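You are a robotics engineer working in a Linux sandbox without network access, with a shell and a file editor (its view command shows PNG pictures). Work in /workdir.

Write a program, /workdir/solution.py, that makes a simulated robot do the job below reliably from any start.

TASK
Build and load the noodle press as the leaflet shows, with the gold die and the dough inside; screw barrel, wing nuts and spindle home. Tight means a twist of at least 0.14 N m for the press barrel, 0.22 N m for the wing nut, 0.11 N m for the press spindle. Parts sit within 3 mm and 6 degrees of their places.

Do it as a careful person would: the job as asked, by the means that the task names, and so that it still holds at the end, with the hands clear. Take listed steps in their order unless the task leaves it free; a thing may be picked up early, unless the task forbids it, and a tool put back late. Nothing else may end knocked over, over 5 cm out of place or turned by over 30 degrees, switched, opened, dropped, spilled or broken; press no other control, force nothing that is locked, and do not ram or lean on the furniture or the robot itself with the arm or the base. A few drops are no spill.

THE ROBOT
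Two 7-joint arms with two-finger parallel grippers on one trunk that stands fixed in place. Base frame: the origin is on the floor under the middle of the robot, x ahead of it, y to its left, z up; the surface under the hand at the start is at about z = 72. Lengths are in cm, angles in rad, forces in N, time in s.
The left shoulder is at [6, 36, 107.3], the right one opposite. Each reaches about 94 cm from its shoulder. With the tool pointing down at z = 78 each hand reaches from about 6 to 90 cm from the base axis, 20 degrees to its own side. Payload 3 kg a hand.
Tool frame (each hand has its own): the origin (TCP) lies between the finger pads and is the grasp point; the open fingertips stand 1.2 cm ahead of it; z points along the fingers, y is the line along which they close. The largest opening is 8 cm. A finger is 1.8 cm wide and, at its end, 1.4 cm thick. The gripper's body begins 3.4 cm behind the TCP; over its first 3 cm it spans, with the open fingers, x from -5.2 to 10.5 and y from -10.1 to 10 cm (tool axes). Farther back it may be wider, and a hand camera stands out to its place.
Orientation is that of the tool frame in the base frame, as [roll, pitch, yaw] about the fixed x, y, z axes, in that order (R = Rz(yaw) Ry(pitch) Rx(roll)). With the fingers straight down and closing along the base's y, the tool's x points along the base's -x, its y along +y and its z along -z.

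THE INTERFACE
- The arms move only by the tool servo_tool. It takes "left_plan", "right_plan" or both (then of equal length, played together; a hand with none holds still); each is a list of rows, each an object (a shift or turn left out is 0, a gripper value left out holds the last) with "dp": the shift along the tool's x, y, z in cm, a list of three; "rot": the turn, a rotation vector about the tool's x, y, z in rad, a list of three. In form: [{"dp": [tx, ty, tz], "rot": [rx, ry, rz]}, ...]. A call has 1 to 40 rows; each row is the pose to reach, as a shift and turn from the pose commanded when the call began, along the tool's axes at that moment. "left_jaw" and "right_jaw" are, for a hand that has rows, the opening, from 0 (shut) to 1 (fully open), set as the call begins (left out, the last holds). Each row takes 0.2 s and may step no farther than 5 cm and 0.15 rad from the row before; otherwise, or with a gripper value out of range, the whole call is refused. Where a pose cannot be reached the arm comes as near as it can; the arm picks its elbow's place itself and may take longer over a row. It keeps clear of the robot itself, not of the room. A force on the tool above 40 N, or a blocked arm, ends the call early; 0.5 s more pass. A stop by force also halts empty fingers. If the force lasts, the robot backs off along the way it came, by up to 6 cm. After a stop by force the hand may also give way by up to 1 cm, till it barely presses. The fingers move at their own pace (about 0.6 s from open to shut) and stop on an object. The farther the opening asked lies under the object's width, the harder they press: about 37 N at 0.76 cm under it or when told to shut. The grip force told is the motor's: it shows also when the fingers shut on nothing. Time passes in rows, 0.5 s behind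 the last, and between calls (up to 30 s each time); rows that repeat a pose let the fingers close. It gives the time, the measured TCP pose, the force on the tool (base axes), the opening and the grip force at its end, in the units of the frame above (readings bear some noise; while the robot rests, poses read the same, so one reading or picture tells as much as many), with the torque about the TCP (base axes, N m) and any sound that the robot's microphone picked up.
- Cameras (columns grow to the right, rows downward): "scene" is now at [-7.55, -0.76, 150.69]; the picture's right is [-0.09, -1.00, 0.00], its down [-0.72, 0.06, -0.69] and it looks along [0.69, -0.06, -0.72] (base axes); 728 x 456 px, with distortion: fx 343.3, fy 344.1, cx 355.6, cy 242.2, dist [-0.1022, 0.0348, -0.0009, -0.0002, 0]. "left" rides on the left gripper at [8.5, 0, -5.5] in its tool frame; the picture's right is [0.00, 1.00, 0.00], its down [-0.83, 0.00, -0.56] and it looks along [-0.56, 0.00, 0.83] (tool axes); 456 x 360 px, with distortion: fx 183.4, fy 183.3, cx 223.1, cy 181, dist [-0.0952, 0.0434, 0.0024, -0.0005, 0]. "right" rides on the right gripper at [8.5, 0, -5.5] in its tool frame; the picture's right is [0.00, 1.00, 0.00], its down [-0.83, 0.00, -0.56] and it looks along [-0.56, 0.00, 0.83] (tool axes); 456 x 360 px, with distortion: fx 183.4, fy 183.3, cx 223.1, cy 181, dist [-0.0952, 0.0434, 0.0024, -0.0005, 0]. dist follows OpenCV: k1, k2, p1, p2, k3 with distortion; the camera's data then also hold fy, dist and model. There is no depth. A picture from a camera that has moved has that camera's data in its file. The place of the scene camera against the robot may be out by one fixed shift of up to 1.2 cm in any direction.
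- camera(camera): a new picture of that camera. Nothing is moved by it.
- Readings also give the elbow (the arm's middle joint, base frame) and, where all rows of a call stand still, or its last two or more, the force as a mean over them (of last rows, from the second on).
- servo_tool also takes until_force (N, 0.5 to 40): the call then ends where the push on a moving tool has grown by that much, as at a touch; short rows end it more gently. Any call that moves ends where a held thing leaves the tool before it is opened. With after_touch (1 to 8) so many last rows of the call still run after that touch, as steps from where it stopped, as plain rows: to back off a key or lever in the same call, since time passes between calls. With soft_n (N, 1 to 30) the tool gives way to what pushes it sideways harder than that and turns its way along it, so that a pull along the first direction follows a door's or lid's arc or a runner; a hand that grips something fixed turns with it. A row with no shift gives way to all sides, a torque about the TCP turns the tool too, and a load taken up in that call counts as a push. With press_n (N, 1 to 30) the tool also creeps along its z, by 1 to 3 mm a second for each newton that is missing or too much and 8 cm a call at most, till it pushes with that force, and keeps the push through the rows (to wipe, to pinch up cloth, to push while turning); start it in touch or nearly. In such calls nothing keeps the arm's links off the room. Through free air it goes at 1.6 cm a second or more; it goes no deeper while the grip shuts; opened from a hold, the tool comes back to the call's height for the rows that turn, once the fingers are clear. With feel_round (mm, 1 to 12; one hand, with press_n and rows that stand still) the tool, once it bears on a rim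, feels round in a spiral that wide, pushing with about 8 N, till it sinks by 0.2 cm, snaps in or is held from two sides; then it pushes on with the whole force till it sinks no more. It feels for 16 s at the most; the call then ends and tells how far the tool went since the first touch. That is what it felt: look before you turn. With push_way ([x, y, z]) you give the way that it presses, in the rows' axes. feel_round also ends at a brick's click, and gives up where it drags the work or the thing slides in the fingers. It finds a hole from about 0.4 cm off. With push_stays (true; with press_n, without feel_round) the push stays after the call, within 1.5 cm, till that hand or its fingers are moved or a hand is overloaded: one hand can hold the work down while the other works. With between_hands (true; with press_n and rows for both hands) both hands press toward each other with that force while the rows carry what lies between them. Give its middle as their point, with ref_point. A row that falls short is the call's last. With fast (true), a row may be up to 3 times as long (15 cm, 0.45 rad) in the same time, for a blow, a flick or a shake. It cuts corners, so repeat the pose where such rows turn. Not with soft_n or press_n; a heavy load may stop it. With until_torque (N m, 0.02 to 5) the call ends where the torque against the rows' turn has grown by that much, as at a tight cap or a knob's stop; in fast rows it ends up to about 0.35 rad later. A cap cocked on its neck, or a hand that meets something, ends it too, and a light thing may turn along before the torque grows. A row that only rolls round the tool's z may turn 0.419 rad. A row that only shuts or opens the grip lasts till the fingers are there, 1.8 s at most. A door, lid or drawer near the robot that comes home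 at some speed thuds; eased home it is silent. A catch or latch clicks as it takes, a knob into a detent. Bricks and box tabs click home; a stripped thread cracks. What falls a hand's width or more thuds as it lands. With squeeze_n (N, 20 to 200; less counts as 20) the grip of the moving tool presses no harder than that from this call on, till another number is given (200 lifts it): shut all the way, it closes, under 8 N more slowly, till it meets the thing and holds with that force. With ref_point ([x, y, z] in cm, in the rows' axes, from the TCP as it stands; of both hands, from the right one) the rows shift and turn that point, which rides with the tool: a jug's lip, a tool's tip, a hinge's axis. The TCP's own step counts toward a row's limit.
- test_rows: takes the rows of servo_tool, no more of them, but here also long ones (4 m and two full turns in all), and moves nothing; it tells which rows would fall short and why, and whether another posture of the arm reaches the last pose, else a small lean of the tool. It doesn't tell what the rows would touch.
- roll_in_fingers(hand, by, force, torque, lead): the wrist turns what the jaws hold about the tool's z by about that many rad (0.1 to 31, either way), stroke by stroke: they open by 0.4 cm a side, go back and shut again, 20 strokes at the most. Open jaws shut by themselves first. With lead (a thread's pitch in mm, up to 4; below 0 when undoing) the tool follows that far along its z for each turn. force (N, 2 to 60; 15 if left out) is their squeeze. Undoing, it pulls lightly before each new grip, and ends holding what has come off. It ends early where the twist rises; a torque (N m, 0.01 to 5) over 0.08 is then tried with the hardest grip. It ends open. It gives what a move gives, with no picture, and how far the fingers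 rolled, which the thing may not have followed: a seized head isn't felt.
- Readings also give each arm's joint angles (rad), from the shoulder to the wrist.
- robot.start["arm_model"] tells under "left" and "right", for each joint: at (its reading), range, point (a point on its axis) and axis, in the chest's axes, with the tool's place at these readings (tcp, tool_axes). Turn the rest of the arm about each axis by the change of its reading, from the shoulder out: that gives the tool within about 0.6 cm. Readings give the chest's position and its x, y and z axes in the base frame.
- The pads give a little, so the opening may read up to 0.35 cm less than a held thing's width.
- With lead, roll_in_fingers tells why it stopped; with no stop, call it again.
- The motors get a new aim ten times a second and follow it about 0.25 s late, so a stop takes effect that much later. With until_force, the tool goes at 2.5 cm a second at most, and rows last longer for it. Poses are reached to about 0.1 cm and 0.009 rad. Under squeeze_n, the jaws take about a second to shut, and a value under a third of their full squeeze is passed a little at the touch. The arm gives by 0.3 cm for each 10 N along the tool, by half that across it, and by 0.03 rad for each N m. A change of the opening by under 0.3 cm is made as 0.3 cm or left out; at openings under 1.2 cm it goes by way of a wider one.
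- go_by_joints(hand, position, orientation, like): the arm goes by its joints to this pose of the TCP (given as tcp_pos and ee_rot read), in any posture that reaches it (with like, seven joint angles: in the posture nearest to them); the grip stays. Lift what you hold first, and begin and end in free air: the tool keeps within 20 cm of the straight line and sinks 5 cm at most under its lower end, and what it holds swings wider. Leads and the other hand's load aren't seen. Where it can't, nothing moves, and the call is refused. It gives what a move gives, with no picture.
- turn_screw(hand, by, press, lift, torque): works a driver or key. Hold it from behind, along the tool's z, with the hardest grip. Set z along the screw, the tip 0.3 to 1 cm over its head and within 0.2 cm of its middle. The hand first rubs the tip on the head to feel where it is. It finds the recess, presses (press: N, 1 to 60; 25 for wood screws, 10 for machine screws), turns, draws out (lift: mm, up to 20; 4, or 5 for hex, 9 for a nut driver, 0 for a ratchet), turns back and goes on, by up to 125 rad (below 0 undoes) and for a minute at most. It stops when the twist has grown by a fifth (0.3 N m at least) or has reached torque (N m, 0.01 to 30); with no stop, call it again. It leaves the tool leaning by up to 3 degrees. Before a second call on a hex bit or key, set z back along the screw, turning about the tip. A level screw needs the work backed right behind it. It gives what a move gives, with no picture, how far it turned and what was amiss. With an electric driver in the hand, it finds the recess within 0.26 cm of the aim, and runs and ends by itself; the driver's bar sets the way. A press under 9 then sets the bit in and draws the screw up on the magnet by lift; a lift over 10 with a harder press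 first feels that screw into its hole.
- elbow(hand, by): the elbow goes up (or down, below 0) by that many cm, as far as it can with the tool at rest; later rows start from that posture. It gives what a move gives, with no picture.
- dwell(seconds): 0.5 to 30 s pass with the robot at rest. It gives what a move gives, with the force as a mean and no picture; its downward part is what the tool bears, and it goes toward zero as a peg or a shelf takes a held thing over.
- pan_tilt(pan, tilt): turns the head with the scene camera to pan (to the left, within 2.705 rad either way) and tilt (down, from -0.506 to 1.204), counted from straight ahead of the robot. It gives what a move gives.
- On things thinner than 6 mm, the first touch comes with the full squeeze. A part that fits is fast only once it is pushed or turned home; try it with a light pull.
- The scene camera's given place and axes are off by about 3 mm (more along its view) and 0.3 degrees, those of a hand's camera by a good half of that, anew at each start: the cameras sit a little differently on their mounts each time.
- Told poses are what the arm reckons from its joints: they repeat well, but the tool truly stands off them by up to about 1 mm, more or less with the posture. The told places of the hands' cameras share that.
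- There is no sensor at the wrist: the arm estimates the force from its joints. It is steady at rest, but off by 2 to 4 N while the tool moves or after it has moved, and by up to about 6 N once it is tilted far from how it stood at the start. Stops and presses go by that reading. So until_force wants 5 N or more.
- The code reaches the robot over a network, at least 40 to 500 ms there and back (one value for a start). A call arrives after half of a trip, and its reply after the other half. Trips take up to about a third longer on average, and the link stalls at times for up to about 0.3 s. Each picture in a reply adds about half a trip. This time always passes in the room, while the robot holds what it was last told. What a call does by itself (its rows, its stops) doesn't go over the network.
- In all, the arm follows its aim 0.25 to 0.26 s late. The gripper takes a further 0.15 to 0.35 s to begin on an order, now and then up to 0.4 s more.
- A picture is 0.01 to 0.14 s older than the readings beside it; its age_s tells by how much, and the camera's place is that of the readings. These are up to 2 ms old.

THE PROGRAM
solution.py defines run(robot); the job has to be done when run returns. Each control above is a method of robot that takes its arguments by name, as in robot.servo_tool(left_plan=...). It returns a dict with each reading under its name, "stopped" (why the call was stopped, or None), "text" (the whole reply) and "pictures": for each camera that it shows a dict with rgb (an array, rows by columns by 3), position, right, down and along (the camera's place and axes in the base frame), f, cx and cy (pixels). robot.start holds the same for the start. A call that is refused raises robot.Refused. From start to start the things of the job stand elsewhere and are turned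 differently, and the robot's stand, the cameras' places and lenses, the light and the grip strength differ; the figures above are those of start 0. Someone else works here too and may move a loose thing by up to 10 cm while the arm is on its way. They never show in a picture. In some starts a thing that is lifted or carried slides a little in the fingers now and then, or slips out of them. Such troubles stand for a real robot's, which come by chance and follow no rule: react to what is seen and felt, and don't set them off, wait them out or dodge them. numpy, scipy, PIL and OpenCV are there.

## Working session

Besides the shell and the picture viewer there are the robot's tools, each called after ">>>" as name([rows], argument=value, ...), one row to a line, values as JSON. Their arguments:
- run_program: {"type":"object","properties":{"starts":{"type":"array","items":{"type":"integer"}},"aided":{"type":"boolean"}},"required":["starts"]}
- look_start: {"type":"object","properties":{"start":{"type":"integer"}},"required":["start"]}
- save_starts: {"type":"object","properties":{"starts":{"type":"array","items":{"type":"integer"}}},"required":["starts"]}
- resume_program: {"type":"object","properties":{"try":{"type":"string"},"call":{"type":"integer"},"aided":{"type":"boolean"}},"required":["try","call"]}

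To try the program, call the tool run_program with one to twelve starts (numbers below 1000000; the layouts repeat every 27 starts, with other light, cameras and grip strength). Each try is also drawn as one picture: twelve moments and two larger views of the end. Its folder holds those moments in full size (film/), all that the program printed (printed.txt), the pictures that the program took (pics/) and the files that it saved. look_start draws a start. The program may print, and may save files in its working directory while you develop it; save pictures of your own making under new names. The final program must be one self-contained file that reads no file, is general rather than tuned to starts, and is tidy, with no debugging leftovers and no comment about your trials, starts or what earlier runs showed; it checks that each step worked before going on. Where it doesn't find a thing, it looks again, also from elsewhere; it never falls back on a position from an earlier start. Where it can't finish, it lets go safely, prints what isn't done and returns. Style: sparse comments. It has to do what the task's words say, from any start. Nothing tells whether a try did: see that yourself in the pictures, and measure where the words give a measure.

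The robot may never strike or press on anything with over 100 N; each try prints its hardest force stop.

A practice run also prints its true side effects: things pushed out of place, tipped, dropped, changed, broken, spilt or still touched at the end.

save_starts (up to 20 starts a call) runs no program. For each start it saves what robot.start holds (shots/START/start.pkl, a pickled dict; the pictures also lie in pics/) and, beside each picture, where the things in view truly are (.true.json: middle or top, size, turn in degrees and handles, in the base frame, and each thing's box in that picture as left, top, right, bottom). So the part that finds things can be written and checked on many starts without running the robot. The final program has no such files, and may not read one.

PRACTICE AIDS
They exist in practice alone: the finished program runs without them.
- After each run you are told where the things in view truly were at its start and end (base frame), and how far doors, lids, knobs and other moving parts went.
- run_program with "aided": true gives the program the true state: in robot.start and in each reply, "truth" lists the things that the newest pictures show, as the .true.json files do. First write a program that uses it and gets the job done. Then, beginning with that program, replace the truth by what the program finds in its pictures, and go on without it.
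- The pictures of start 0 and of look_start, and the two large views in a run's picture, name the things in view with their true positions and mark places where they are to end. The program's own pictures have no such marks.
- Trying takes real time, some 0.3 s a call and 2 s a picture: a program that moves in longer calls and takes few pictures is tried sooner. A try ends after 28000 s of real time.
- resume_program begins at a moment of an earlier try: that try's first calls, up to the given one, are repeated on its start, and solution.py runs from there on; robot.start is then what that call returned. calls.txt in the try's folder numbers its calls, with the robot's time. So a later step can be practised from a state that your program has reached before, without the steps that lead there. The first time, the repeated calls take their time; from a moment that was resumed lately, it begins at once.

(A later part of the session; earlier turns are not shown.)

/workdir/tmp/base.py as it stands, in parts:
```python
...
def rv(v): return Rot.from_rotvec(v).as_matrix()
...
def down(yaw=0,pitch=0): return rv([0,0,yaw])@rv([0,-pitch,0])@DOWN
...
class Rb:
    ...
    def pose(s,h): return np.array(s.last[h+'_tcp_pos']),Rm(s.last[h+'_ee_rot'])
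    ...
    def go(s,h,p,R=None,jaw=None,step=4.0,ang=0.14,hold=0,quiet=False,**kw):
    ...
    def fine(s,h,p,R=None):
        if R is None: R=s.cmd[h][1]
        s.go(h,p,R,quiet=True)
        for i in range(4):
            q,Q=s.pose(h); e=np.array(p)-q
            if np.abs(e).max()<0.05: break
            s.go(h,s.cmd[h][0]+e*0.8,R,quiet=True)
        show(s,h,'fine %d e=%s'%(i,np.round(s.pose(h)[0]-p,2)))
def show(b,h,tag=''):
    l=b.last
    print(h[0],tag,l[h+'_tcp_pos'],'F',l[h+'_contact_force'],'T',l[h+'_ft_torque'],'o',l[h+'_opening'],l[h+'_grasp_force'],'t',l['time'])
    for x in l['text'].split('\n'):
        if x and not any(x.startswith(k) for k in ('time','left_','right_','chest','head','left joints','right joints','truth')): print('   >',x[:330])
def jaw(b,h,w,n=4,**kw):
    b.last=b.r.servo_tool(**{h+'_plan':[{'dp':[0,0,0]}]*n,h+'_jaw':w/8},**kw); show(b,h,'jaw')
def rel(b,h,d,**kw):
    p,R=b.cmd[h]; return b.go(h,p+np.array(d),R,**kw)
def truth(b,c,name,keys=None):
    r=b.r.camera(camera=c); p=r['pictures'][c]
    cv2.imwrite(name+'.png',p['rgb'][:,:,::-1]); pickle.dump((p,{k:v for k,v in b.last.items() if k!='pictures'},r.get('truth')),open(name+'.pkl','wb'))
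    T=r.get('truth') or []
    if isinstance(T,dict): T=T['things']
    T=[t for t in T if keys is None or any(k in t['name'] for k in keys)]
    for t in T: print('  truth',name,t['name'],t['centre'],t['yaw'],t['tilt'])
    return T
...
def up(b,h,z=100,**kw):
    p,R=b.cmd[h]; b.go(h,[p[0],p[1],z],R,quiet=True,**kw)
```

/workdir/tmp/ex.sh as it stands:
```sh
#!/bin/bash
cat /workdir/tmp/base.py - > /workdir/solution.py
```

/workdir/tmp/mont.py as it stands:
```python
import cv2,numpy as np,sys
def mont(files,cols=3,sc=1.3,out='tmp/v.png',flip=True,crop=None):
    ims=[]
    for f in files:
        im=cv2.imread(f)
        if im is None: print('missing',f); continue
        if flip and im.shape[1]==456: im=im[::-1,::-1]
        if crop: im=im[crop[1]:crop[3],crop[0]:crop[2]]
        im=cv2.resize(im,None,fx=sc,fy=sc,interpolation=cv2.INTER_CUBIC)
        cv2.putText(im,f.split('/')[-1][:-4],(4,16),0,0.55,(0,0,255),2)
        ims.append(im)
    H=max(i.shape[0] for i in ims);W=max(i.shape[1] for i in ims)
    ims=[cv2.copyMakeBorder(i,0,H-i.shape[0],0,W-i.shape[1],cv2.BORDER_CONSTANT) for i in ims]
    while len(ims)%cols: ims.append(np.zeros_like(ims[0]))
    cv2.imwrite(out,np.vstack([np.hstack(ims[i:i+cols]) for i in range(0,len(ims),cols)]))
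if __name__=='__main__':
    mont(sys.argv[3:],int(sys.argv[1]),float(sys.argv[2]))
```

```bash
cd /workdir; d=runs/008_start16; head -12 $d/printed.txt; cat $d/calls.txt | head -50 | tail -18 | tr '\n' ';'; sed -i "s/'head','left joints'/'head','stops so','left joints'/" tmp/base.py; python3 tmp/mont.py 3 1.2 $d/{dieheld,dieover,bar0,barheld,barunder,barunder2}.png
```

```text
r fine 3 e=[0.09 0.05 0.23] [62.09, -4.85, 74.93] F [1.9, -7.1, 18.1] T [-0.08, -0.11, 0.27] o 5.97 0.0 t 81.0
   > stops so far: 1, the hardest at 40 N
r jaw [62.13, -4.7, 74.93] F [-0.1, 0.1, -0.1] T [-0.13, -0.13, -0.01] o 4.1 36.8 t 82.4
   > stops so far: 2, the hardest at 40 N
   > stopped in row 1 (right hand): the force on the tool passed its limit at 40 N (the readings are from after the stop); the commanded pose is now the measured one
  truth brheld press bridge [62.2, -4.7, 73.4] -90.0 0
[ 1.400e-01  2.000e-02 -2.346e+01]
r fine 3 e=[-0.41 -0.27 -3.38] [76.95, -8.29, 112.28] F [1.3, -0.3, -2.3] T [0.02, 0.08, -0.02] o 4.22 0.1 t 95.6
   > right hand out of reach, approached as far as the arm can: row 1 (row 1: the arm is stretched; short by 2.7 cm and 0.017 rad)
   > stops so far: 2, the hardest at 40 N
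  truth brover press bridge [62.2, -4.7, 73.4] -90.0 0
r go e=[ 0.04 -0.05  0.  ] [-0.001 -0.001 -0.   ] [76.99, -8.34, 107.28] F [0.7, 1.4, 1.6] T [-0.26, -0.08, -0.01] o 4.22 0.0 t 101.9
33 70.6 s camera;34 73.1 s servo_tool;35 73.3 s camera;36 75.9 s servo_tool;37 77.1 s servo_tool;38 78.0 s servo_tool;39 79.1 s servo_tool;40 80.0 s servo_tool;41 81.0 s servo_tool;42 82.4 s servo_tool;43 86.1 s servo_tool;44 86.4 s camera;45 89.1 s servo_tool;46 91.7 s servo_tool;47 92.7 s servo_tool;48 93.7 s servo_tool;49 94.7 s servo_tool;50 95.6 s servo_tool;
```

View /workdir/tmp/v.png

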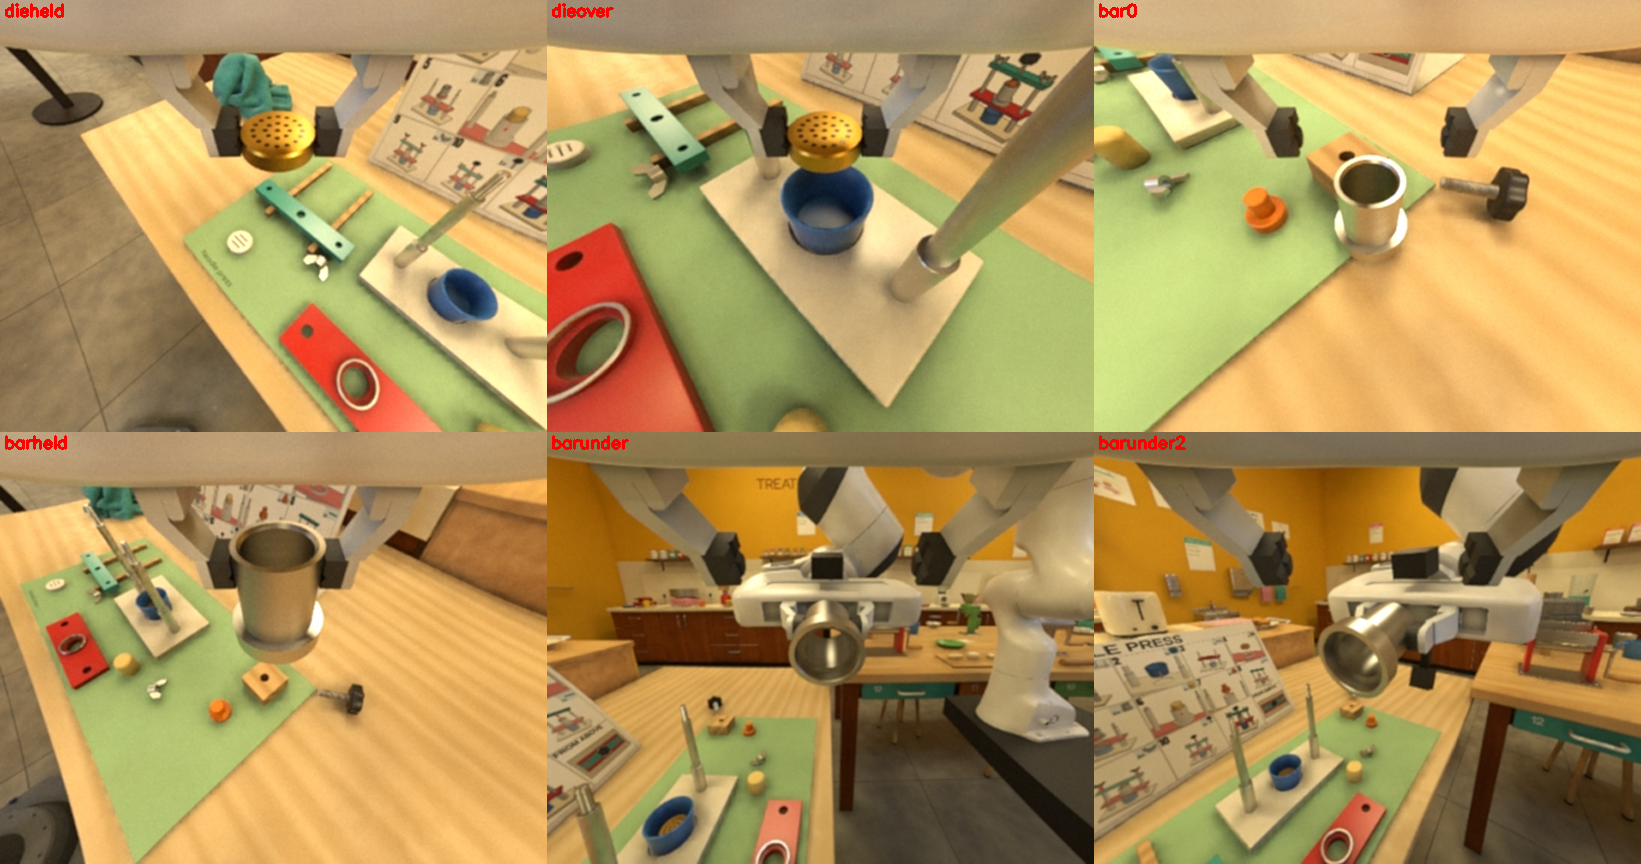

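```bash
cd /workdir; tmp/ex.sh <<'E'
def run(robot):
    b=Rb(robot); h='right'; L='left'
    b.go(h,[62,-4.9,80],down(0.8),jaw=5.2,quiet=True)
    b.fine(h,[62,-4.9,75.5])
    rel(b,h,[0,0,-1],step=0.07,until_force=6)
    rel(b,h,[0,0,0.05])
    jaw(b,h,0,squeeze_n=200)
    up(b,h,96,step=2); T=truth(b,h,'brheld',['bridge'])
    off=np.array(T[0]['centre'])-b.pose(h)[0]; print(off)
    if abs(off[2])>3: return
    b.go(h,[77.5,-8,96],quiet=True)
    b.fine(h,np.array([77.5,-8,92.2])-off); truth(b,h,'brover',['bridge'])
    rel(b,h,[0,0,-5],step=0.2,until_force=7); truth(b,h,'br2',['bridge'])
    rel(b,h,[0,0,-6.5],step=0.3,until_force=7)
    rel(b,h,[0,0,-2],step=0.1,until_force=7); truth(b,h,'br3',['bridge','stand'])
    jaw(b,h,6); up(b,h,99,step=2); truth(b,h,'br4',['bridge','stand'])
    b.go(h,[64,9,99],down(0.8),jaw=5.5,quiet=True)
    b.fine(h,[64,9,74.2]); jaw(b,h,0); up(b,h,96);T=truth(b,h,'dieheld',['round'])
    off=np.array(T[0]['centre'])-b.pose(h)[0]; print(off)
    b.go(h,[77.5,-8,96],quiet=True)
    b.fine(h,np.array([77.5,-8,81.2])-off); truth(b,h,'dieover',['round'])
    rel(b,h,[0,0,-2],step=0.1,until_force=7); truth(b,h,'die2',['round'])
    jaw(b,h,5); up(b,h,99,step=2); truth(b,h,'die3',['round'])
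    b.go(h,[80.1,-39.4,90],down(0.8),jaw=7,quiet=True)
    b.fine(h,[80.1,-39.4,78.6]); jaw(b,h,0); up(b,h,99);T=truth(b,h,'barheld',['barrel'])
    off=np.array(T[0]['centre'])-b.pose(h)[0]; print(off)
    b.go(h,[77.5,-8,99],quiet=True)
    b.fine(h,np.array([77.5,-8,84.2])-off); truth(b,h,'barover',['barrel'])
    rel(b,h,[0,0,-2],step=0.1,until_force=7); truth(b,h,'bar2',['barrel'])
E
```

```text
(no output)
```

>>> resume_program(try="007_start16", call=35, aided=true)

```text
start 16: the program ran to its end; ended at 89 s after 9 calls; force stops 0; side effects: none; picture: runs/009_start16/film.png
truly, at the start (base frame, cm): press bridge middle [82.0, 13.5, 74.6], turned -90.0 degrees; round-hole die middle [64.0, 9.0, 73.1], turned -90.0 degrees; noodle cup middle [64.8, -37.9, 74.4], turned -3.0 degrees; noodle dough roll middle [67.9, -16.2, 74.2], turned 104.0 degrees; piston middle [74.8, -32.7, 74.1], turned -163.0 degrees; press yoke middle [73.0, 13.5, 74.4], turned -90.0 degrees; press barrel middle [80.1, -39.4, 75.5], turned -177.0 degrees; wing nut middle [69.3, 7.1, 73.4], turned -88.0 degrees; wing nut middle [69.3, -23.4, 73.4], turned 53.0 degrees; press spindle middle [88.8, -43.4, 73.9], turned 33.0 degrees; ribbon die middle [64.0, 17.0, 73.1], turned -90.0 degrees; press stand middle [77.5, -8.0, 81.7], turned -90.0 degrees; noodle press kit board middle [73.0, -8.0, 73.7], turned -90.0 degrees
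truly, at the end (base frame, cm): press bridge middle [62.0, -5.0, 73.4], turned -89.0 degrees; round-hole die middle [64.0, 9.0, 73.1], turned -90.0 degrees; noodle cup middle [77.6, -8.0, 75.4], turned -3.0 degrees; noodle dough roll middle [67.9, -16.2, 74.2], turned 104.0 degrees; piston middle [74.8, -32.7, 74.1], turned -163.0 degrees; press yoke middle [73.0, 13.5, 74.4], turned -90.0 degrees; press barrel middle [80.1, -39.4, 75.5], turned -177.0 degrees; wing nut middle [69.3, 6.8, 73.4], turned -88.0 degrees; wing nut middle [69.5, -23.1, 73.4], turned 53.0 degrees; press spindle middle [88.8, -43.4, 73.9], turned 33.0 degrees; noodle press kit board middle [73.0, -8.0, 73.7], turned -90.0 degrees; press stand middle [77.5, -8.0, 81.7], turned -90.0 degrees; ribbon die middle [64.0, 17.0, 73.1], turned -90.0 degrees; noodle press leaflet middle [105.9, -5.2, 85.3], turned -82.0 degrees
r fine 2 e=[-0.05 -0.02  0.04] [61.95, -4.92, 75.54] F [0.9, 0.1, -0.7] T [-0.07, -0.06, -0.08] o 5.21 0.0 t 79.8
r go e=[-0.03  0.03  0.27] [-0.001  0.003 -0.   ] [61.99, -4.93, 74.95] F [0.3, 1.1, 0.9] T [-0.02, -0.01, 0.07] o 5.21 0.0 t 83.2
   > stopped in row 13 (right hand): the force on the tool changed by as much as was asked; the commanded pose now lies on the row's line, as far along as the tool got
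r go e=[ 0.01  0.   -0.05] [0. 0. 0.] [62.0, -4.93, 74.95] F [0.7, 1.0, 0.9] T [-0.04, 0.09, 0.09] o 5.21 0.1 t 84.2
r jaw [62.0, -4.91, 74.99] F [1.2, 1.3, 0.8] T [-0.15, 0.12, 0.1] o 4.1 37.1 t 86.2
r go e=[-0.03  0.02 -5.58] [ 0.001 -0.003  0.   ] [61.96, -4.91, 90.42] F [0.2, -0.1, -1.2] T [-0.06, -0.07, -0.03] o 0.0 28.9 t 88.6
   > heard: thud
   > stopped in row 9 (right hand): the held thing left the tool; the commanded pose is now the measured one
  truth brheld press bridge [62.0, -5.0, 73.4] -89.0 0
[  0.04  -0.09 -17.02]
```

```bash
cd /workdir; cat > tmp/last.sh <<'E'
#!/bin/bash
ls -d /workdir/runs/* | tail -1
E
chmod +x tmp/last.sh; d=$(tmp/last.sh); head -28 $d/printed.txt; tail -1 $d/calls.txt
```

```text
r fine 2 e=[-0.05 -0.02  0.04] [61.95, -4.92, 75.54] F [0.9, 0.1, -0.7] T [-0.07, -0.06, -0.08] o 5.21 0.0 t 79.8
r go e=[-0.03  0.03  0.27] [-0.001  0.003 -0.   ] [61.99, -4.93, 74.95] F [0.3, 1.1, 0.9] T [-0.02, -0.01, 0.07] o 5.21 0.0 t 83.2
   > stopped in row 13 (right hand): the force on the tool changed by as much as was asked; the commanded pose now lies on the row's line, as far along as the tool got
r go e=[ 0.01  0.   -0.05] [0. 0. 0.] [62.0, -4.93, 74.95] F [0.7, 1.0, 0.9] T [-0.04, 0.09, 0.09] o 5.21 0.1 t 84.2
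r jaw [62.0, -4.91, 74.99] F [1.2, 1.3, 0.8] T [-0.15, 0.12, 0.1] o 4.1 37.1 t 86.2
r go e=[-0.03  0.02 -5.58] [ 0.001 -0.003  0.   ] [61.96, -4.91, 90.42] F [0.2, -0.1, -1.2] T [-0.06, -0.07, -0.03] o 0.0 28.9 t 88.6
   > heard: thud
   > stopped in row 9 (right hand): the held thing left the tool; the commanded pose is now the measured one
  truth brheld press bridge [62.0, -5.0, 73.4] -89.0 0
[  0.04  -0.09 -17.02]
44 89.0 s camera
```

```bash
cd /workdir; tmp/ex.sh <<'E'
def run(robot):
    b=Rb(robot); h='right'; L='left'
    for i in range(5):
        rel(b,h,[0,0,0.6],step=0.2); truth(b,h,'l%d'%i,['bridge'])
    b.last=robot.dwell(seconds=10); show(b,h); truth(b,h,'l5',['bridge'])
    rel(b,h,[0,0,-3],step=0.15,until_force=7)
    jaw(b,h,5.2); rel(b,h,[0,0,8]); T=truth(b,h,'l6',['bridge'])
    c=np.array(T[0]['centre'])
    b.go(h,c+[-2,0,8],down(1.5708),jaw=2.8)
    b.fine(h,c+[-2,0,2.6]); truth(b,h,'l7',['bridge'])
    b.go(h,c+[-2,0,0.6],step=0.15,until_force=7)
    jaw(b,h,0,squeeze_n=200)
    rel(b,h,[0,0,2],step=0.5);truth(b,h,'l8',['bridge'])
    up(b,h,96,step=2); T=truth(b,h,'brheld',['bridge'])
E
```

```text
(no output)
```

>>> resume_program(try="009_start16", call=42, aided=true)

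```text
start 16: the program ran to its end; ended at 129 s after 25 calls; force stops 0; side effects: none; picture: runs/010_start16/film.png
truly, at the start (base frame, cm): press bridge middle [82.0, 13.5, 74.6], turned -90.0 degrees; round-hole die middle [64.0, 9.0, 73.1], turned -90.0 degrees; noodle cup middle [64.8, -37.9, 74.4], turned -3.0 degrees; noodle dough roll middle [67.9, -16.2, 74.2], turned 104.0 degrees; piston middle [74.8, -32.7, 74.1], turned -163.0 degrees; press yoke middle [73.0, 13.5, 74.4], turned -90.0 degrees; press barrel middle [80.1, -39.4, 75.5], turned -177.0 degrees; wing nut middle [69.3, 7.1, 73.4], turned -88.0 degrees; wing nut middle [69.3, -23.4, 73.4], turned 53.0 degrees; press spindle middle [88.8, -43.4, 73.9], turned 33.0 degrees; ribbon die middle [64.0, 17.0, 73.1], turned -90.0 degrees; press stand middle [77.5, -8.0, 81.7], turned -90.0 degrees; noodle press kit board middle [73.0, -8.0, 73.7], turned -90.0 degrees
truly, at the end (base frame, cm): press bridge middle [62.1, -5.2, 73.4], turned -89.0 degrees; round-hole die middle [64.0, 9.0, 73.1], turned -90.0 degrees; noodle cup middle [77.6, -8.0, 75.4], turned -3.0 degrees; noodle dough roll middle [67.9, -16.2, 74.2], turned 104.0 degrees; piston middle [74.8, -32.7, 74.1], turned -163.0 degrees; press yoke middle [73.0, 13.5, 74.4], turned -90.0 degrees; press barrel middle [80.1, -39.4, 75.5], turned -177.0 degrees; wing nut middle [69.3, 6.8, 73.4], turned -88.0 degrees; wing nut middle [69.5, -23.1, 73.4], turned 53.0 degrees; press spindle middle [88.8, -43.4, 73.9], turned 33.0 degrees; noodle press kit board middle [73.0, -8.0, 73.7], turned -90.0 degrees; press stand middle [77.5, -8.0, 81.7], turned -90.0 degrees; ribbon die middle [64.0, 17.0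, 73.1], turned -90.0 degrees
r go e=[-0.04 -0.08 -0.14] [ 0.001  0.001 -0.   ] [61.96, -4.94, 75.44] F [-0.6, 1.0, -3.4] T [-0.14, -0.22, -0.07] o 4.1 37.3 t 87.5
  truth l0 press bridge [61.9, -5.0, 73.9] -90.0 0
r go e=[-0.06 -0.07 -0.01] [ 0.001  0.001 -0.   ] [61.94, -4.93, 76.17] F [-0.2, -0.3, -4.1] T [-0.03, -0.19, -0.09] o 4.1 36.9 t 89.3
  truth l1 press bridge [62.0, -5.0, 74.6] -90.0 0
r go e=[-0.06 -0.09 -0.04] [ 0.001  0.001 -0.   ] [61.94, -4.95, 76.74] F [0.2, 0.3, -4.1] T [-0.09, -0.02, -0.2] o 4.1 36.4 t 91.1
  truth l2 press bridge [61.9, -5.0, 75.2] -90.0 0
r go e=[-0.01 -0.04  0.06] [0. 0. 0.] [61.99, -4.9, 77.44] F [-0.2, 0.1, -3.7] T [-0.09, -0.06, -0.19] o 4.1 36.3 t 92.9
  truth l3 press bridge [62.0, -5.0, 75.8] -90.0 0
r go e=[-0.02 -0.06  0.  ] [ 0.001  0.001 -0.   ] [61.98, -4.92, 77.98] F [0.6, -0.8, -5.4] T [0.13, 0.05, -0.15] o 4.1 36.8 t 94.8
  truth l4 press bridge [62.0, -5.0, 76.4] -90.0 0
r  [61.98, -4.92, 77.99] F [0.3, -0.8, -5.3] T [0.13, 0.05, -0.17] o 4.1 36.9 t 105.9
  truth l5 press bridge [62.0, -5.0, 76.4] -90.0 0
r go e=[ 0.01 -0.06  0.01] [ 0.001  0.001 -0.   ] [62.01, -4.92, 74.99] F [-0.4, -0.5, -2.7] T [0.0, -0.2, 0.11] o 4.1 36.9 t 111.1
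r jaw [62.0, -4.92, 74.98] F [-1.0, -0.3, -0.8] T [-0.02, -0.22, 0.04] o 5.21 0.1 t 113.1
r go e=[-0.04 -0.04 -0.03] [ 0.001 -0.001  0.   ] [61.96, -4.9, 82.95] F [1.8, -0.3, -0.5] T [-0.06, 0.22, 0.03] o 5.21 0.0 t 114.2
  truth l6 press bridge [62.0, -5.0, 73.4] -90.0 0
r go e=[ 0.03 -0.07 -0.03] [ 0.    -0.008  0.004] [60.03, -5.07, 81.37] F [-0.1, 0.4, 1.0] T [0.02, -0.11, -0.03] o 2.81 0.0 t 116.7
r fine 0 e=[0.01 0.01 0.03] [60.01, -4.99, 76.03] F [0.9, 0.2, 0.5] T [-0.17, -0.09, 0.05] o 2.81 0.0 t 117.8
  truth l7 press bridge [62.0, -5.0, 73.4] -90.0 0
r go e=[ 0.06 -0.06 -0.04] [-0.002 -0.002 -0.   ] [60.06, -5.06, 73.96] F [0.3, -0.1, 0.2] T [-0.18, -0.05, 0.17] o 2.81 0.0 t 121.8
r jaw [60.06, -5.07, 73.98] F [-0.8, -0.4, 2.1] T [-0.25, 0.06, 0.11] o 1.79 37.4 t 123.8
r go e=[-0.03 -0.11 -0.05] [-0.002 -0.001 -0.   ] [59.97, -5.11, 75.95] F [0.0, -0.6, -5.4] T [-0.01, -0.03, -0.12] o 1.79 36.3 t 125.4
  truth l8 press bridge [62.0, -5.2, 75.4] -92.0 0
r go e=[-0.07 -0.03  0.01] [-0.002 -0.004 -0.   ] [59.93, -5.03, 96.01] F [-1.0, 0.6, -2.3] T [-0.2, -0.13, -0.15] o 0.0 27.3 t 128.4
   > heard: thud
   > stopped in row 10 (right hand): the held thing left the tool; the commanded pose is now the measured one
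  truth brheld press bridge [62.1, -5.2, 73.4] -89.0 0
```

```bash
cd /workdir; tmp/ex.sh <<'E'
def run(robot):
    b=Rb(robot); h='right'; L='left'
    for k in range(3):
        b.go(h,[60,-5,84],down(1.5708),jaw=2.8,quiet=True)
        T=truth(b,h,'l6',['bridge'])
        c=np.array(T[0]['centre']); y=np.radians(T[0]['yaw']+90)
        o=rv([0,0,y])@[-2,0,0]
        b.fine(h,c+o+[0,0,2.6],down(1.5708+y))
        b.go(h,c+o+[0,0,0.6],step=0.15,until_force=7)
        jaw(b,h,0,squeeze_n=200)
        up(b,h,96,step=2); T=truth(b,h,'brheld',['bridge'])
        if T[0]['centre'][2]>80 and k<2:
            rel(b,h,[5,0,0]);rel(b,h,[-5,0,0]); truth(b,h,'brheld',['bridge'])
            b.go(h,c+o+[0,0,1.6],quiet=True);b.go(h,c+o+[0,0,0.5],step=0.15,until_force=7); jaw(b,h,2.8); up(b,h,84)
E
```

```text
(no output)
```

>>> resume_program(try="010_start16", call=67, aided=true)

```text
start 16: the program ran to its end; ended at 187 s after 36 calls; force stops 0; side effects: noodle bridge is still touched; picture: runs/011_start16/film.png
truly, at the start (base frame, cm): press bridge middle [82.0, 13.5, 74.6], turned -90.0 degrees; round-hole die middle [64.0, 9.0, 73.1], turned -90.0 degrees; noodle cup middle [64.8, -37.9, 74.4], turned -3.0 degrees; noodle dough roll middle [67.9, -16.2, 74.2], turned 104.0 degrees; piston middle [74.8, -32.7, 74.1], turned -163.0 degrees; press yoke middle [73.0, 13.5, 74.4], turned -90.0 degrees; press barrel middle [80.1, -39.4, 75.5], turned -177.0 degrees; wing nut middle [69.3, 7.1, 73.4], turned -88.0 degrees; wing nut middle [69.3, -23.4, 73.4], turned 53.0 degrees; press spindle middle [88.8, -43.4, 73.9], turned 33.0 degrees; ribbon die middle [64.0, 17.0, 73.1], turned -90.0 degrees; press stand middle [77.5, -8.0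, 81.7], turned -90.0 degrees; noodle press kit board middle [73.0, -8.0, 73.7], turned -90.0 degrees
truly, at the end (base frame, cm): press bridge middle [62.0, -5.3, 95.4], turned -94.0 degrees; round-hole die middle [64.0, 9.0, 73.1], turned -90.0 degrees; noodle cup middle [77.6, -8.0, 75.4], turned -3.0 degrees; noodle dough roll middle [67.9, -16.2, 74.2], turned 104.0 degrees; piston middle [74.8, -32.7, 74.1], turned -163.0 degrees; press yoke middle [73.0, 13.5, 74.4], turned -90.0 degrees; press barrel middle [80.1, -39.4, 75.5], turned -177.0 degrees; wing nut middle [69.3, 6.8, 73.4], turned -88.0 degrees; wing nut middle [69.5, -23.1, 73.4], turned 53.0 degrees; press spindle middle [88.8, -43.4, 73.9], turned 33.0 degrees; noodle press kit board middle [73.0, -8.0, 73.7], turned -90.0 degrees; press stand middle [77.5, -8.0, 81.7], turned -90.0 degrees; ribbon die middle [64.0, 17.0, 73.1], turned -90.0 degrees
 fine 1 e=[ 0.03 -0.03 -0.04] [59.83, -5.16, 75.96] F [-0.1, 0.9, 1.3] T [-0.05, 0.09, 0.04] o 2.77 0.1 t 133.1
r go e=[0.06 0.04 0.03] [ 0.004 -0.006  0.004] [59.86, -5.09, 74.03] F [0.5, -0.8, 0.2] T [0.2, 0.01, 0.08] o 2.77 0.1 t 136.7
r jaw [59.85, -5.1, 74.04] F [-0.4, -0.5, 0.8] T [0.38, -0.03, 0.13] o 1.79 36.8 t 138.6
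  truth brheld press bridge [61.8, -5.3, 95.3] -92.0 0
r go e=[0.01 0.02 0.04] [ 0.006 -0.006  0.006] [64.81, -5.11, 96.04] F [-1.5, -0.9, -2.2] T [-0.04, -0.26, -0.1] o 1.79 36.5 t 143.2
r go e=[-0.01 -0.04 -0.02] [ 0.006 -0.006  0.004] [59.79, -5.17, 95.98] F [1.0, 1.2, -2.0] T [0.03, 0.01, -0.03] o 1.79 36.7 t 144.3
  truth brheld press bridge [61.8, -5.3, 95.3] -92.0 0
r go e=[0.06 0.03 0.17] [ 0.004 -0.006  0.004] [59.86, -5.1, 74.07] F [0.1, 1.0, -1.5] T [-0.14, 0.07, 0.12] o 1.79 37.2 t 149.3
   > stopped in row 8 (right hand): the force on the tool changed by as much as was asked; the commanded pose now lies on the row's line, as far along as the tool got
r jaw [59.86, -5.1, 74.07] F [0.1, 0.8, 0.6] T [-0.13, 0.05, 0.08] o 2.77 0.1 t 151.3
  truth l6 press bridge [61.9, -5.2, 73.4] -92.0 0
r fine 0 e=[-0.01  0.    0.01] [59.89, -5.13, 76.01] F [0.0, 0.3, 0.0] T [-0.07, -0.18, 0.02] o 2.77 0.2 t 155.5
r go e=[-0.04  0.02 -0.03] [-0.004  0.006  0.002] [59.86, -5.11, 73.97] F [0.8, -0.6, 0.6] T [0.09, 0.06, 0.13] o 2.77 0.1 t 159.0
r jaw [59.87, -5.1, 73.98] F [0.2, -0.4, 0.1] T [0.17, 0.0, 0.16] o 1.79 36.7 t 161.0
  truth brheld press bridge [62.0, -5.2, 95.4] -93.0 0
r go e=[0.13 0.07 0.  ] [-0.002  0.005 -0.007] [65.03, -5.06, 96.0] F [0.1, -0.9, -2.1] T [0.06, -0.04, 0.09] o 1.79 36.8 t 165.6
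r go e=[ 0.09  0.   -0.05] [-0.003  0.007 -0.007] [59.99, -5.13, 95.95] F [1.4, -0.5, -2.1] T [0.04, -0.02, -0.11] o 1.79 37.4 t 166.9
  truth brheld press bridge [62.0, -5.3, 95.4] -93.0 0
r go e=[ 0.06 -0.01  0.1 ] [-0.004  0.004 -0.008] [59.96, -5.14, 74.0] F [0.8, -0.1, 1.2] T [0.16, -0.05, 0.03] o 1.79 37.0 t 171.7
r jaw [59.95, -5.15, 73.95] F [-0.3, -0.5, 2.0] T [-0.01, -0.17, 0.08] o 2.77 0.0 t 173.5
  truth l6 press bridge [61.9, -5.3, 73.4] -93.0 0
r fine 0 e=[ 0.05 -0.   -0.03] [59.95, -5.2, 75.97] F [0.8, 1.8, 0.4] T [-0.26, 0.07, 0.05] o 2.77 0.1 t 177.9
r go e=[ 0.06 -0.    0.02] [-0.004  0.004  0.   ] [59.96, -5.2, 74.02] F [0.3, 0.7, 1.4] T [-0.07, -0.05, 0.19] o 2.77 0.0 t 181.4
r jaw [59.96, -5.21, 74.02] F [0.4, 0.2, 1.3] T [0.09, -0.02, 0.12] o 1.79 37.1 t 183.4
  truth brheld press bridge [62.0, -5.3, 95.4] -94.0 0
```

```bash
cd /workdir; cat >> tmp/base.py <<'E'
def align(b,h,key,tgt,yaw=None,name='al'):
    T=truth(b,h,name,[key]); q,Q=b.pose(h); c=np.array(T[0]['centre'])
    d=rv([0,0,np.radians((yaw-T[0]['yaw']+90)%180-90)]) if yaw is not None else np.eye(3)
    b.fine(h,np.array(tgt)+d@(q-c),d@b.cmd[h][1])
E
tmp/ex.sh <<'E'
def run(robot):
    b=Rb(robot); h='right'; L='left'
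    align(b,h,'bridge',[77.5,-8,94],-90)
    align(b,h,'bridge',[77.5,-8,92.2],-90); truth(b,h,'brover',['bridge'])
    rel(b,h,[0,0,-5],step=0.2,until_force=7); truth(b,h,'br2',['bridge'])
    rel(b,h,[0,0,-6.5],step=0.3,until_force=7)
    rel(b,h,[0,0,-2],step=0.1,until_force=7); truth(b,h,'br3',['bridge','stand'])
    jaw(b,h,2.8); up(b,h,99,step=2); truth(b,h,'br4',['bridge','stand'])
    b.go(h,[64,9,99],down(0.8),jaw=5.5,quiet=True)
    b.fine(h,[64,9,74.2]); jaw(b,h,0); up(b,h,96)
    b.go(h,[77.5,-8,96],quiet=True)
    align(b,h,'round',[77.5,-8,81.2]); truth(b,h,'dieover',['round'])
    rel(b,h,[0,0,-2],step=0.1,until_force=7); truth(b,h,'die2',['round'])
    jaw(b,h,5); up(b,h,99,step=2); truth(b,h,'die3',['round'])
    b.go(h,[80.1,-39.4,90],down(0.8),jaw=7,quiet=True)
    b.fine(h,[80.1,-39.4,78.0]); jaw(b,h,0); up(b,h,99)
    b.go(h,[77.5,-8,99],quiet=True)
    align(b,h,'barrel',[77.5,-8,84.2]); truth(b,h,'barover',['barrel'])
    rel(b,h,[0,0,-2],step=0.1,until_force=7); truth(b,h,'bar2',['barrel'])
E
```

```text
(no output)
```

>>> resume_program(try="011_start16", call=103, aided=true)

```text
start 16: the program ran to its end; ended at 270 s after 52 calls; force stops 0; side effects: noodle barrel is still touched; picture: runs/012_start16/film.png
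truly, at the start (base frame, cm): press bridge middle [82.0, 13.5, 74.6], turned -90.0 degrees; round-hole die middle [64.0, 9.0, 73.1], turned -90.0 degrees; noodle cup middle [64.8, -37.9, 74.4], turned -3.0 degrees; noodle dough roll middle [67.9, -16.2, 74.2], turned 104.0 degrees; piston middle [74.8, -32.7, 74.1], turned -163.0 degrees; press yoke middle [73.0, 13.5, 74.4], turned -90.0 degrees; press barrel middle [80.1, -39.4, 75.5], turned -177.0 degrees; wing nut middle [69.3, 7.1, 73.4], turned -88.0 degrees; wing nut middle [69.3, -23.4, 73.4], turned 53.0 degrees; press spindle middle [88.8, -43.4, 73.9], turned 33.0 degrees; ribbon die middle [64.0, 17.0, 73.1], turned -90.0 degrees; press stand middle [77.5, -8.0, 81.7], turned -90.0 degrees; noodle press kit board middle [73.0, -8.0, 73.7], turned -90.0 degrees
truly, at the end (base frame, cm): press bridge middle [61.9, -5.2, 73.4], turned -92.0 degrees; round-hole die middle [77.4, -7.9, 74.5], turned -90.0 degrees; noodle cup middle [77.6, -8.0, 75.4], turned -3.0 degrees; noodle dough roll middle [67.9, -16.2, 74.2], turned 104.0 degrees; piston middle [74.8, -32.7, 74.1], turned -163.0 degrees; press yoke middle [73.0, 13.5, 74.4], turned -90.0 degrees; press barrel middle [77.6, -8.1, 82.2], turned -177.0 degrees; wing nut middle [69.3, 6.8, 73.4], turned -88.0 degrees; wing nut middle [69.5, -23.1, 73.4], turned 53.0 degrees; press stand middle [77.5, -8.0, 81.7], turned -90.0 degrees; noodle press kit board middle [73.0, -8.0, 73.7], turned -90.0 degrees; noodle press leaflet middle [105.9, -5.2, 85.3], turned -82.0 degrees; ribbon die middle [64.0, 17.0, 73.1], turned -90.0 degrees
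 as the arm can: row 1 (row 1: the arm is stretched; short by 3.9 cm and 0.017 rad)
  truth al press bridge [61.9, -5.2, 73.4] -92.0 0
r fine 3 e=[-15.64   2.2  -18.56] [72.53, -7.92, 120.54] F [-0.3, -0.3, -0.7] T [-0.18, -0.15, -0.02] o 0.0 28.4 t 199.0
   > right hand out of reach, approached as far as the arm can: row 1 (row 1: the arm is stretched; short by 3.8 cm and 0.0 rad)
  truth brover press bridge [61.9, -5.2, 73.4] -92.0 0
r go e=[ 0.06 -0.04  0.03] [0. 0. 0.] [72.59, -7.96, 115.57] F [0.9, 0.0, 1.6] T [0.09, 0.0, 0.19] o 0.0 28.9 t 205.3
  truth br2 press bridge [61.9, -5.2, 73.4] -92.0 0
r go e=[0.05 0.01 0.  ] [0. 0. 0.] [72.58, -7.91, 109.04] F [0.5, -0.2, 1.7] T [-0.11, -0.23, 0.14] o 0.0 28.1 t 210.8
r go e=[0.02 0.03 0.02] [0. 0. 0.] [72.55, -7.89, 107.06] F [0.9, -0.3, 1.7] T [0.06, -0.17, 0.2] o 0.0 28.9 t 215.6
  truth br3 press bridge [61.9, -5.2, 73.4] -92.0 0
  truth br3 press stand [77.5, -8.0, 81.7] -90.0 0
r jaw [72.55, -7.88, 107.08] F [0.9, -0.4, 1.7] T [0.04, -0.19, 0.22] o 2.81 0.0 t 218.0
  truth br4 press bridge [61.9, -5.2, 73.4] -92.0 0
  truth br4 press stand [77.5, -8.0, 81.7] -90.0 0
r fine 3 e=[ 0.04 -0.08  0.  ] [64.04, 8.92, 74.2] F [0.1, 0.5, -1.9] T [-0.11, -0.07, 0.02] o 5.51 0.0 t 228.5
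r jaw [64.05, 8.97, 74.2] F [-1.1, 0.2, -1.2] T [0.04, -0.14, -0.08] o 3.5 36.8 t 230.5
  truth al round-hole die [77.6, -8.1, 94.9] -90.0 0
r fine 2 e=[-0.02 -0.01 -0.04] [77.41, -7.89, 82.23] F [1.0, 0.8, -1.4] T [-0.03, -0.02, -0.03] o 3.5 37.6 t 238.6
  truth dieover round-hole die [77.4, -8.0, 81.1] -90.0 0
r go e=[ 0.1  -0.01  0.06] [ 0.    -0.003  0.003] [77.41, -7.84, 80.32] F [0.1, 1.9, 1.6] T [-0.31, -0.06, 0.14] o 3.5 36.9 t 243.8
  truth die2 round-hole die [77.4, -8.0, 79.2] -90.0 0
r jaw [77.41, -7.85, 80.3] F [-0.1, 2.0, 2.2] T [-0.33, -0.08, 0.13] o 4.98 0.1 t 246.2
  truth die3 round-hole die [77.4, -7.9, 74.5] -90.0 0
r fine 1 e=[ 0.03 -0.04  0.05] [80.13, -39.44, 78.05] F [0.1, 0.4, 0.1] T [-0.1, -0.1, 0.08] o 6.99 0.1 t 254.4
r jaw [80.14, -39.4, 78.04] F [0.9, 0.2, 2.6] T [-0.09, -0.07, 0.06] o 3.95 37.1 t 256.4
  truth al press barrel [77.6, -8.0, 96.5] -177.0 0
r fine 1 e=[-0.03  0.02 -0.03] [77.44, -8.03, 86.72] F [0.9, 0.0, -0.3] T [0.0, 0.1, 0.03] o 3.95 36.6 t 264.1
  truth barover press barrel [77.5, -8.1, 84.2] -177.0 0
r go e=[0.12 0.01 0.04] [ 0.002 -0.002  0.003] [77.51, -8.02, 84.79] F [0.9, 0.0, 0.8] T [0.0, -0.08, 0.14] o 3.95 37.5 t 269.3
  truth bar2 press barrel [77.6, -8.1, 82.2] -177.0 0
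```

```bash
cd /workdir; d=$(tmp/last.sh); head -22 $d/printed.txt; tail -1 $d/calls.txt
```

```text
  truth al press bridge [61.9, -5.2, 73.4] -92.0 0
r fine 3 e=[-3.08  0.4  -3.84] [72.49, -7.69, 120.3] F [1.4, -0.1, 0.7] T [0.09, 0.0, -0.06] o 0.0 28.6 t 193.5
   > right hand out of reach, approached as far as the arm can: row 1 (row 1: the arm is stretched; short by 3.9 cm and 0.017 rad)
  truth al press bridge [61.9, -5.2, 73.4] -92.0 0
r fine 3 e=[-15.64   2.2  -18.56] [72.53, -7.92, 120.54] F [-0.3, -0.3, -0.7] T [-0.18, -0.15, -0.02] o 0.0 28.4 t 199.0
   > right hand out of reach, approached as far as the arm can: row 1 (row 1: the arm is stretched; short by 3.8 cm and 0.0 rad)
  truth brover press bridge [61.9, -5.2, 73.4] -92.0 0
r go e=[ 0.06 -0.04  0.03] [0. 0. 0.] [72.59, -7.96, 115.57] F [0.9, 0.0, 1.6] T [0.09, 0.0, 0.19] o 0.0 28.9 t 205.3
  truth br2 press bridge [61.9, -5.2, 73.4] -92.0 0
r go e=[0.05 0.01 0.  ] [0. 0. 0.] [72.58, -7.91, 109.04] F [0.5, -0.2, 1.7] T [-0.11, -0.23, 0.14] o 0.0 28.1 t 210.8
r go e=[0.02 0.03 0.02] [0. 0. 0.] [72.55, -7.89, 107.06] F [0.9, -0.3, 1.7] T [0.06, -0.17, 0.2] o 0.0 28.9 t 215.6
  truth br3 press bridge [61.9, -5.2, 73.4] -92.0 0
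  truth br3 press stand [77.5, -8.0, 81.7] -90.0 0
r jaw [72.55, -7.88, 107.08] F [0.9, -0.4, 1.7] T [0.04, -0.19, 0.22] o 2.81 0.0 t 218.0
  truth br4 press bridge [61.9, -5.2, 73.4] -92.0 0
  truth br4 press stand [77.5, -8.0, 81.7] -90.0 0
r fine 3 e=[ 0.04 -0.08  0.  ] [64.04, 8.92, 74.2] F [0.1, 0.5, -1.9] T [-0.11, -0.07, 0.02] o 5.51 0.0 t 228.5
r jaw [64.05, 8.97, 74.2] F [-1.1, 0.2, -1.2] T [0.04, -0.14, -0.08] o 3.5 36.8 t 230.5
  truth al round-hole die [77.6, -8.1, 94.9] -90.0 0
r fine 2 e=[-0.02 -0.01 -0.04] [77.41, -7.89, 82.23] F [1.0, 0.8, -1.4] T [-0.03, -0.02, -0.03] o 3.5 37.6 t 238.6
  truth dieover round-hole die [77.4, -8.0, 81.1] -90.0 0
r go e=[ 0.1  -0.01  0.06] [ 0.    -0.003  0.003] [77.41, -7.84, 80.32] F [0.1, 1.9, 1.6] T [-0.31, -0.06, 0.14] o 3.5 36.9 t 243.8
155 269.6 s camera
```

```bash
cd /workdir; cat >> tmp/base.py <<'E'
def grab(b,h,key,near,rel_off,R,w,sq=200,z=97,useyaw=False):
    for k in range(3):
        b.go(h,np.array(near)+[-1,0,12],R,jaw=w,quiet=True)
        T=truth(b,h,'g',[key]); T.sort(key=lambda t:np.linalg.norm(np.array(t['centre'])-near))
        c=np.array(T[0]['centre']); y=np.radians((T[0]['yaw']+180)%180-90) if useyaw else 0
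        Q=rv([0,0,y]); o=Q@np.array(rel_off,float)
        b.fine(h,c+o+[0,0,2.5],Q@R)
        b.go(h,c+o,step=0.3,until_force=8,quiet=True)
        jaw(b,h,0,squeeze_n=sq)
        up(b,h,z,step=2)
        if b.last[h+'_opening']>0.3: return
    raise Exception('no grab')
E
tmp/ex.sh <<'E'
def run(robot):
    b=Rb(robot); h='right'; L='left'
    b.go(L,[50,30,106],down(),quiet=True)
    grab(b,h,'cup',[64.8,-37.9,74.4],[0,0,1.2],down(0.8),8,20,99)
    b.go(h,[77.5,-8,99],quiet=True); b.go(h,[77.5,-8,79],quiet=True)
    align(b,h,'cup',[77.5,-8,76.2]); rel(b,h,[0,0,-1.2],step=0.1,until_force=7)
    jaw(b,h,7.5); up(b,h,99,step=2)
    b.go(h,[55,-30,104],down(),quiet=True)
    b.go(L,[78,13.5,99],down(-1.57),quiet=True)
    grab(b,L,'bridge',[82,13.5,74.6],[0,0,-0.2],down(-1.57),8,200,84)
    b.go(L,[62,13.5,84],quiet=True); b.go(L,[62,-5,84],quiet=True); b.go(L,[62,-5,74.3],quiet=True)
    b.go(L,[62,-5,72.8],step=0.1,until_force=7)
    jaw(b,L,8); up(b,L,95); b.go(L,[50,30,106],down(),quiet=True)
    grab(b,h,'bridge',[62,-5,73.4],[-2,0,0.6],down(1.5708),2.8,200,96,True)
    align(b,h,'bridge',[77.5,-8,94],-90)
    align(b,h,'bridge',[77.5,-8,92.2],-90); truth(b,h,'brover',['bridge'])
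    rel(b,h,[0,0,-5],step=0.2,until_force=7); truth(b,h,'br2',['bridge'])
    rel(b,h,[0,0,-6.5],step=0.3,until_force=7)
    rel(b,h,[0,0,-2],step=0.1,until_force=7); T=truth(b,h,'br3',['bridge','stand'])
    if b.pose(h)[0][2]>81: return
    jaw(b,h,2.8); up(b,h,99,step=2); truth(b,h,'br4',['bridge','stand'])
    b.go(h,[64,9,99],down(0.8),quiet=True)
    grab(b,h,'round',[64,9,73.1],[0,0,1.1],down(0.8),5.5)
    b.go(h,[77.5,-8,96],quiet=True)
    align(b,h,'round',[77.5,-8,81.2]); truth(b,h,'dieover',['round'])
    rel(b,h,[0,0,-2],step=0.1,until_force=7); truth(b,h,'die2',['round'])
    jaw(b,h,5); up(b,h,99,step=2); truth(b,h,'die3',['round'])
    b.go(h,[75,-35,99],quiet=True)
    grab(b,h,'barrel',[80.1,-39.4,75.5],[0,0,2.5],down(0.8),7,200,99)
    b.go(h,[77.5,-8,99],quiet=True)
    align(b,h,'barrel',[77.5,-8,84.2]); truth(b,h,'barover',['barrel'])
    rel(b,h,[0,0,-2],step=0.1,until_force=7); truth(b,h,'bar2',['barrel'])
E
```

```text
(no output)
```

>>> run_program(starts=[43], aided=true)

```text
start 43: the program ran to its end; ended at 91 s after 56 calls; force stops 0; side effects: noodle bridge is still touched; picture: runs/013_start43/film.png
truly, at the start (base frame, cm): press bridge middle [82.0, 13.5, 74.6], turned -90.0 degrees; round-hole die middle [64.0, 9.0, 73.1], turned -90.0 degrees; noodle cup middle [64.8, -37.9, 74.4], turned -3.0 degrees; noodle dough roll middle [67.9, -16.2, 74.2], turned 104.0 degrees; piston middle [74.8, -32.7, 74.1], turned -163.0 degrees; press yoke middle [73.0, 13.5, 74.4], turned -90.0 degrees; press barrel middle [80.1, -39.4, 75.5], turned -177.0 degrees; wing nut middle [69.3, 7.1, 73.4], turned -88.0 degrees; wing nut middle [69.3, -23.4, 73.4], turned 53.0 degrees; press spindle middle [88.8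, -43.4, 73.9], turned 33.0 degrees; ribbon die middle [64.0, 17.0, 73.1], turned -90.0 degrees; noodle press kit board middle [73.0, -8.0, 73.7], turned -90.0 degrees; press stand middle [77.5, -8.0, 81.7], turned -90.0 degrees
truly, at the end (base frame, cm): press bridge middle [77.5, -8.0, 80.3], turned -90.0 degrees; round-hole die middle [64.0, 9.0, 73.1], turned -90.0 degrees; noodle cup middle [77.6, -8.1, 75.4], turned -3.0 degrees; noodle dough roll middle [67.9, -16.2, 74.2], turned 104.0 degrees; piston middle [74.8, -32.7, 74.1], turned -163.0 degrees; press yoke middle [73.0, 13.5, 74.4], turned -90.0 degrees; press barrel middle [80.1, -39.4, 75.5], turned -177.0 degrees; wing nut middle [69.3, 7.4, 73.4], turned -88.0 degrees; wing nut middle [69.5, -23.1, 73.4], turned 53.0 degrees; press spindle middle [88.8, -43.4, 73.9], turned 33.0 degrees; press stand middle [77.5, -8.0, 81.7], turned -90.0 degrees; noodle press kit board middle [73.0, -8.0, 73.7], turned -90.0 degrees; ribbon die middle [64.0, 17.0, 73.1], turned -90.0 degrees; noodle press leaflet middle [105.9, -5.2, 85.3], turned -82.0 degrees
he tool changed by as much as was asked; the commanded pose now lies on the row's line, as far along as the tool got
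r jaw [77.43, -8.04, 76.68] F [-0.6, -1.3, -0.7] T [0.11, 0.07, -0.15] o 7.46 0.1 t 26.1
  truth g press bridge [82.0, 13.5, 74.6] -90.0 0
l fine 1 e=[ 0.02 -0.01  0.04] [82.02, 13.49, 76.94] F [-1.9, 1.7, -0.7] T [-0.15, -0.29, 0.01] o 8.0 0.1 t 38.3
l jaw [82.02, 13.48, 74.47] F [-1.2, 0.7, -0.3] T [0.06, -0.09, 0.09] o 5.78 25.0 t 42.5
l go e=[-0.03 -0.01  1.04] [ 0.002 -0.    -0.004] [61.97, -5.01, 73.84] F [0.0, 0.7, -2.4] T [0.02, 0.0, 0.06] o 5.78 25.1 t 51.0
   > stopped in row 8 (left hand): the force on the tool changed by as much as was asked; the commanded pose now lies on the row's line, as far along as the tool got
l jaw [61.96, -5.01, 73.83] F [-0.1, 0.4, -0.6] T [0.06, 0.0, 0.04] o 7.98 0.1 t 52.8
  truth g press bridge [61.9, -5.0, 73.4] -90.0 0
r fine 3 e=[0.03 0.01 0.08] [59.93, -4.99, 76.58] F [-0.6, -1.3, -1.2] T [0.23, -0.06, -0.1] o 2.92 0.0 t 65.6
r go e=[ 0.02 -0.08  0.78] [-0.004  0.002 -0.003] [59.92, -5.08, 74.78] F [-0.4, -2.2, 0.1] T [0.23, 0.09, -0.17] o 2.92 0.1 t 67.8
   > stopped in row 8 (right hand): the force on the tool changed by as much as was asked; the commanded pose now lies on the row's line, as far along as the tool got
r jaw [59.91, -5.07, 74.81] F [-0.6, -0.5, -0.9] T [-0.09, 0.22, -0.13] o 0.44 25.4 t 69.6
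  truth al press bridge [61.8, -5.2, 94.6] -93.0 1
r fine 0 e=[-0.02  0.02  0.02] [75.53, -8.01, 95.45] F [-0.7, 0.3, -2.2] T [-0.08, -0.14, -0.24] o 0.42 25.7 t 74.0
  truth al press bridge [77.5, -8.0, 94.0] -90.0 0
r fine 3 e=[-0.05  0.01 -0.04] [75.48, -8.0, 93.61] F [-0.7, -2.1, -4.3] T [0.16, 0.08, -0.13] o 0.42 24.6 t 77.4
  truth brover press bridge [77.4, -8.0, 92.2] -90.0 1
r go e=[-0.06 -0.01  0.01] [-0.001 -0.     0.002] [75.5, -8.04, 88.67] F [-0.3, 0.4, -3.2] T [0.06, -0.11, -0.15] o 0.42 25.3 t 83.2
  truth br2 press bridge [77.5, -8.0, 87.3] -90.0 1
r go e=[-0.03  0.05  0.02] [-0.001 -0.     0.002] [75.53, -7.98, 82.18] F [0.2, -1.5, -3.3] T [-0.14, 0.15, -0.22] o 0.42 25.0 t 88.4
r go e=[-0.04 -0.03  1.52] [-0.001 -0.003 -0.   ] [75.52, -8.06, 81.68] F [-1.4, 0.2, -3.1] T [-0.07, 0.01, -0.3] o 0.42 24.7 t 90.8
   > stopped in row 9 (right hand): the force on the tool changed by as much as was asked; the commanded pose now lies on the row's line, as far along as the tool got
  truth br3 press bridge [77.5, -8.0, 80.3] -90.0 1
  truth br3 press stand [77.5, -8.0, 81.7] -90.0 0
```

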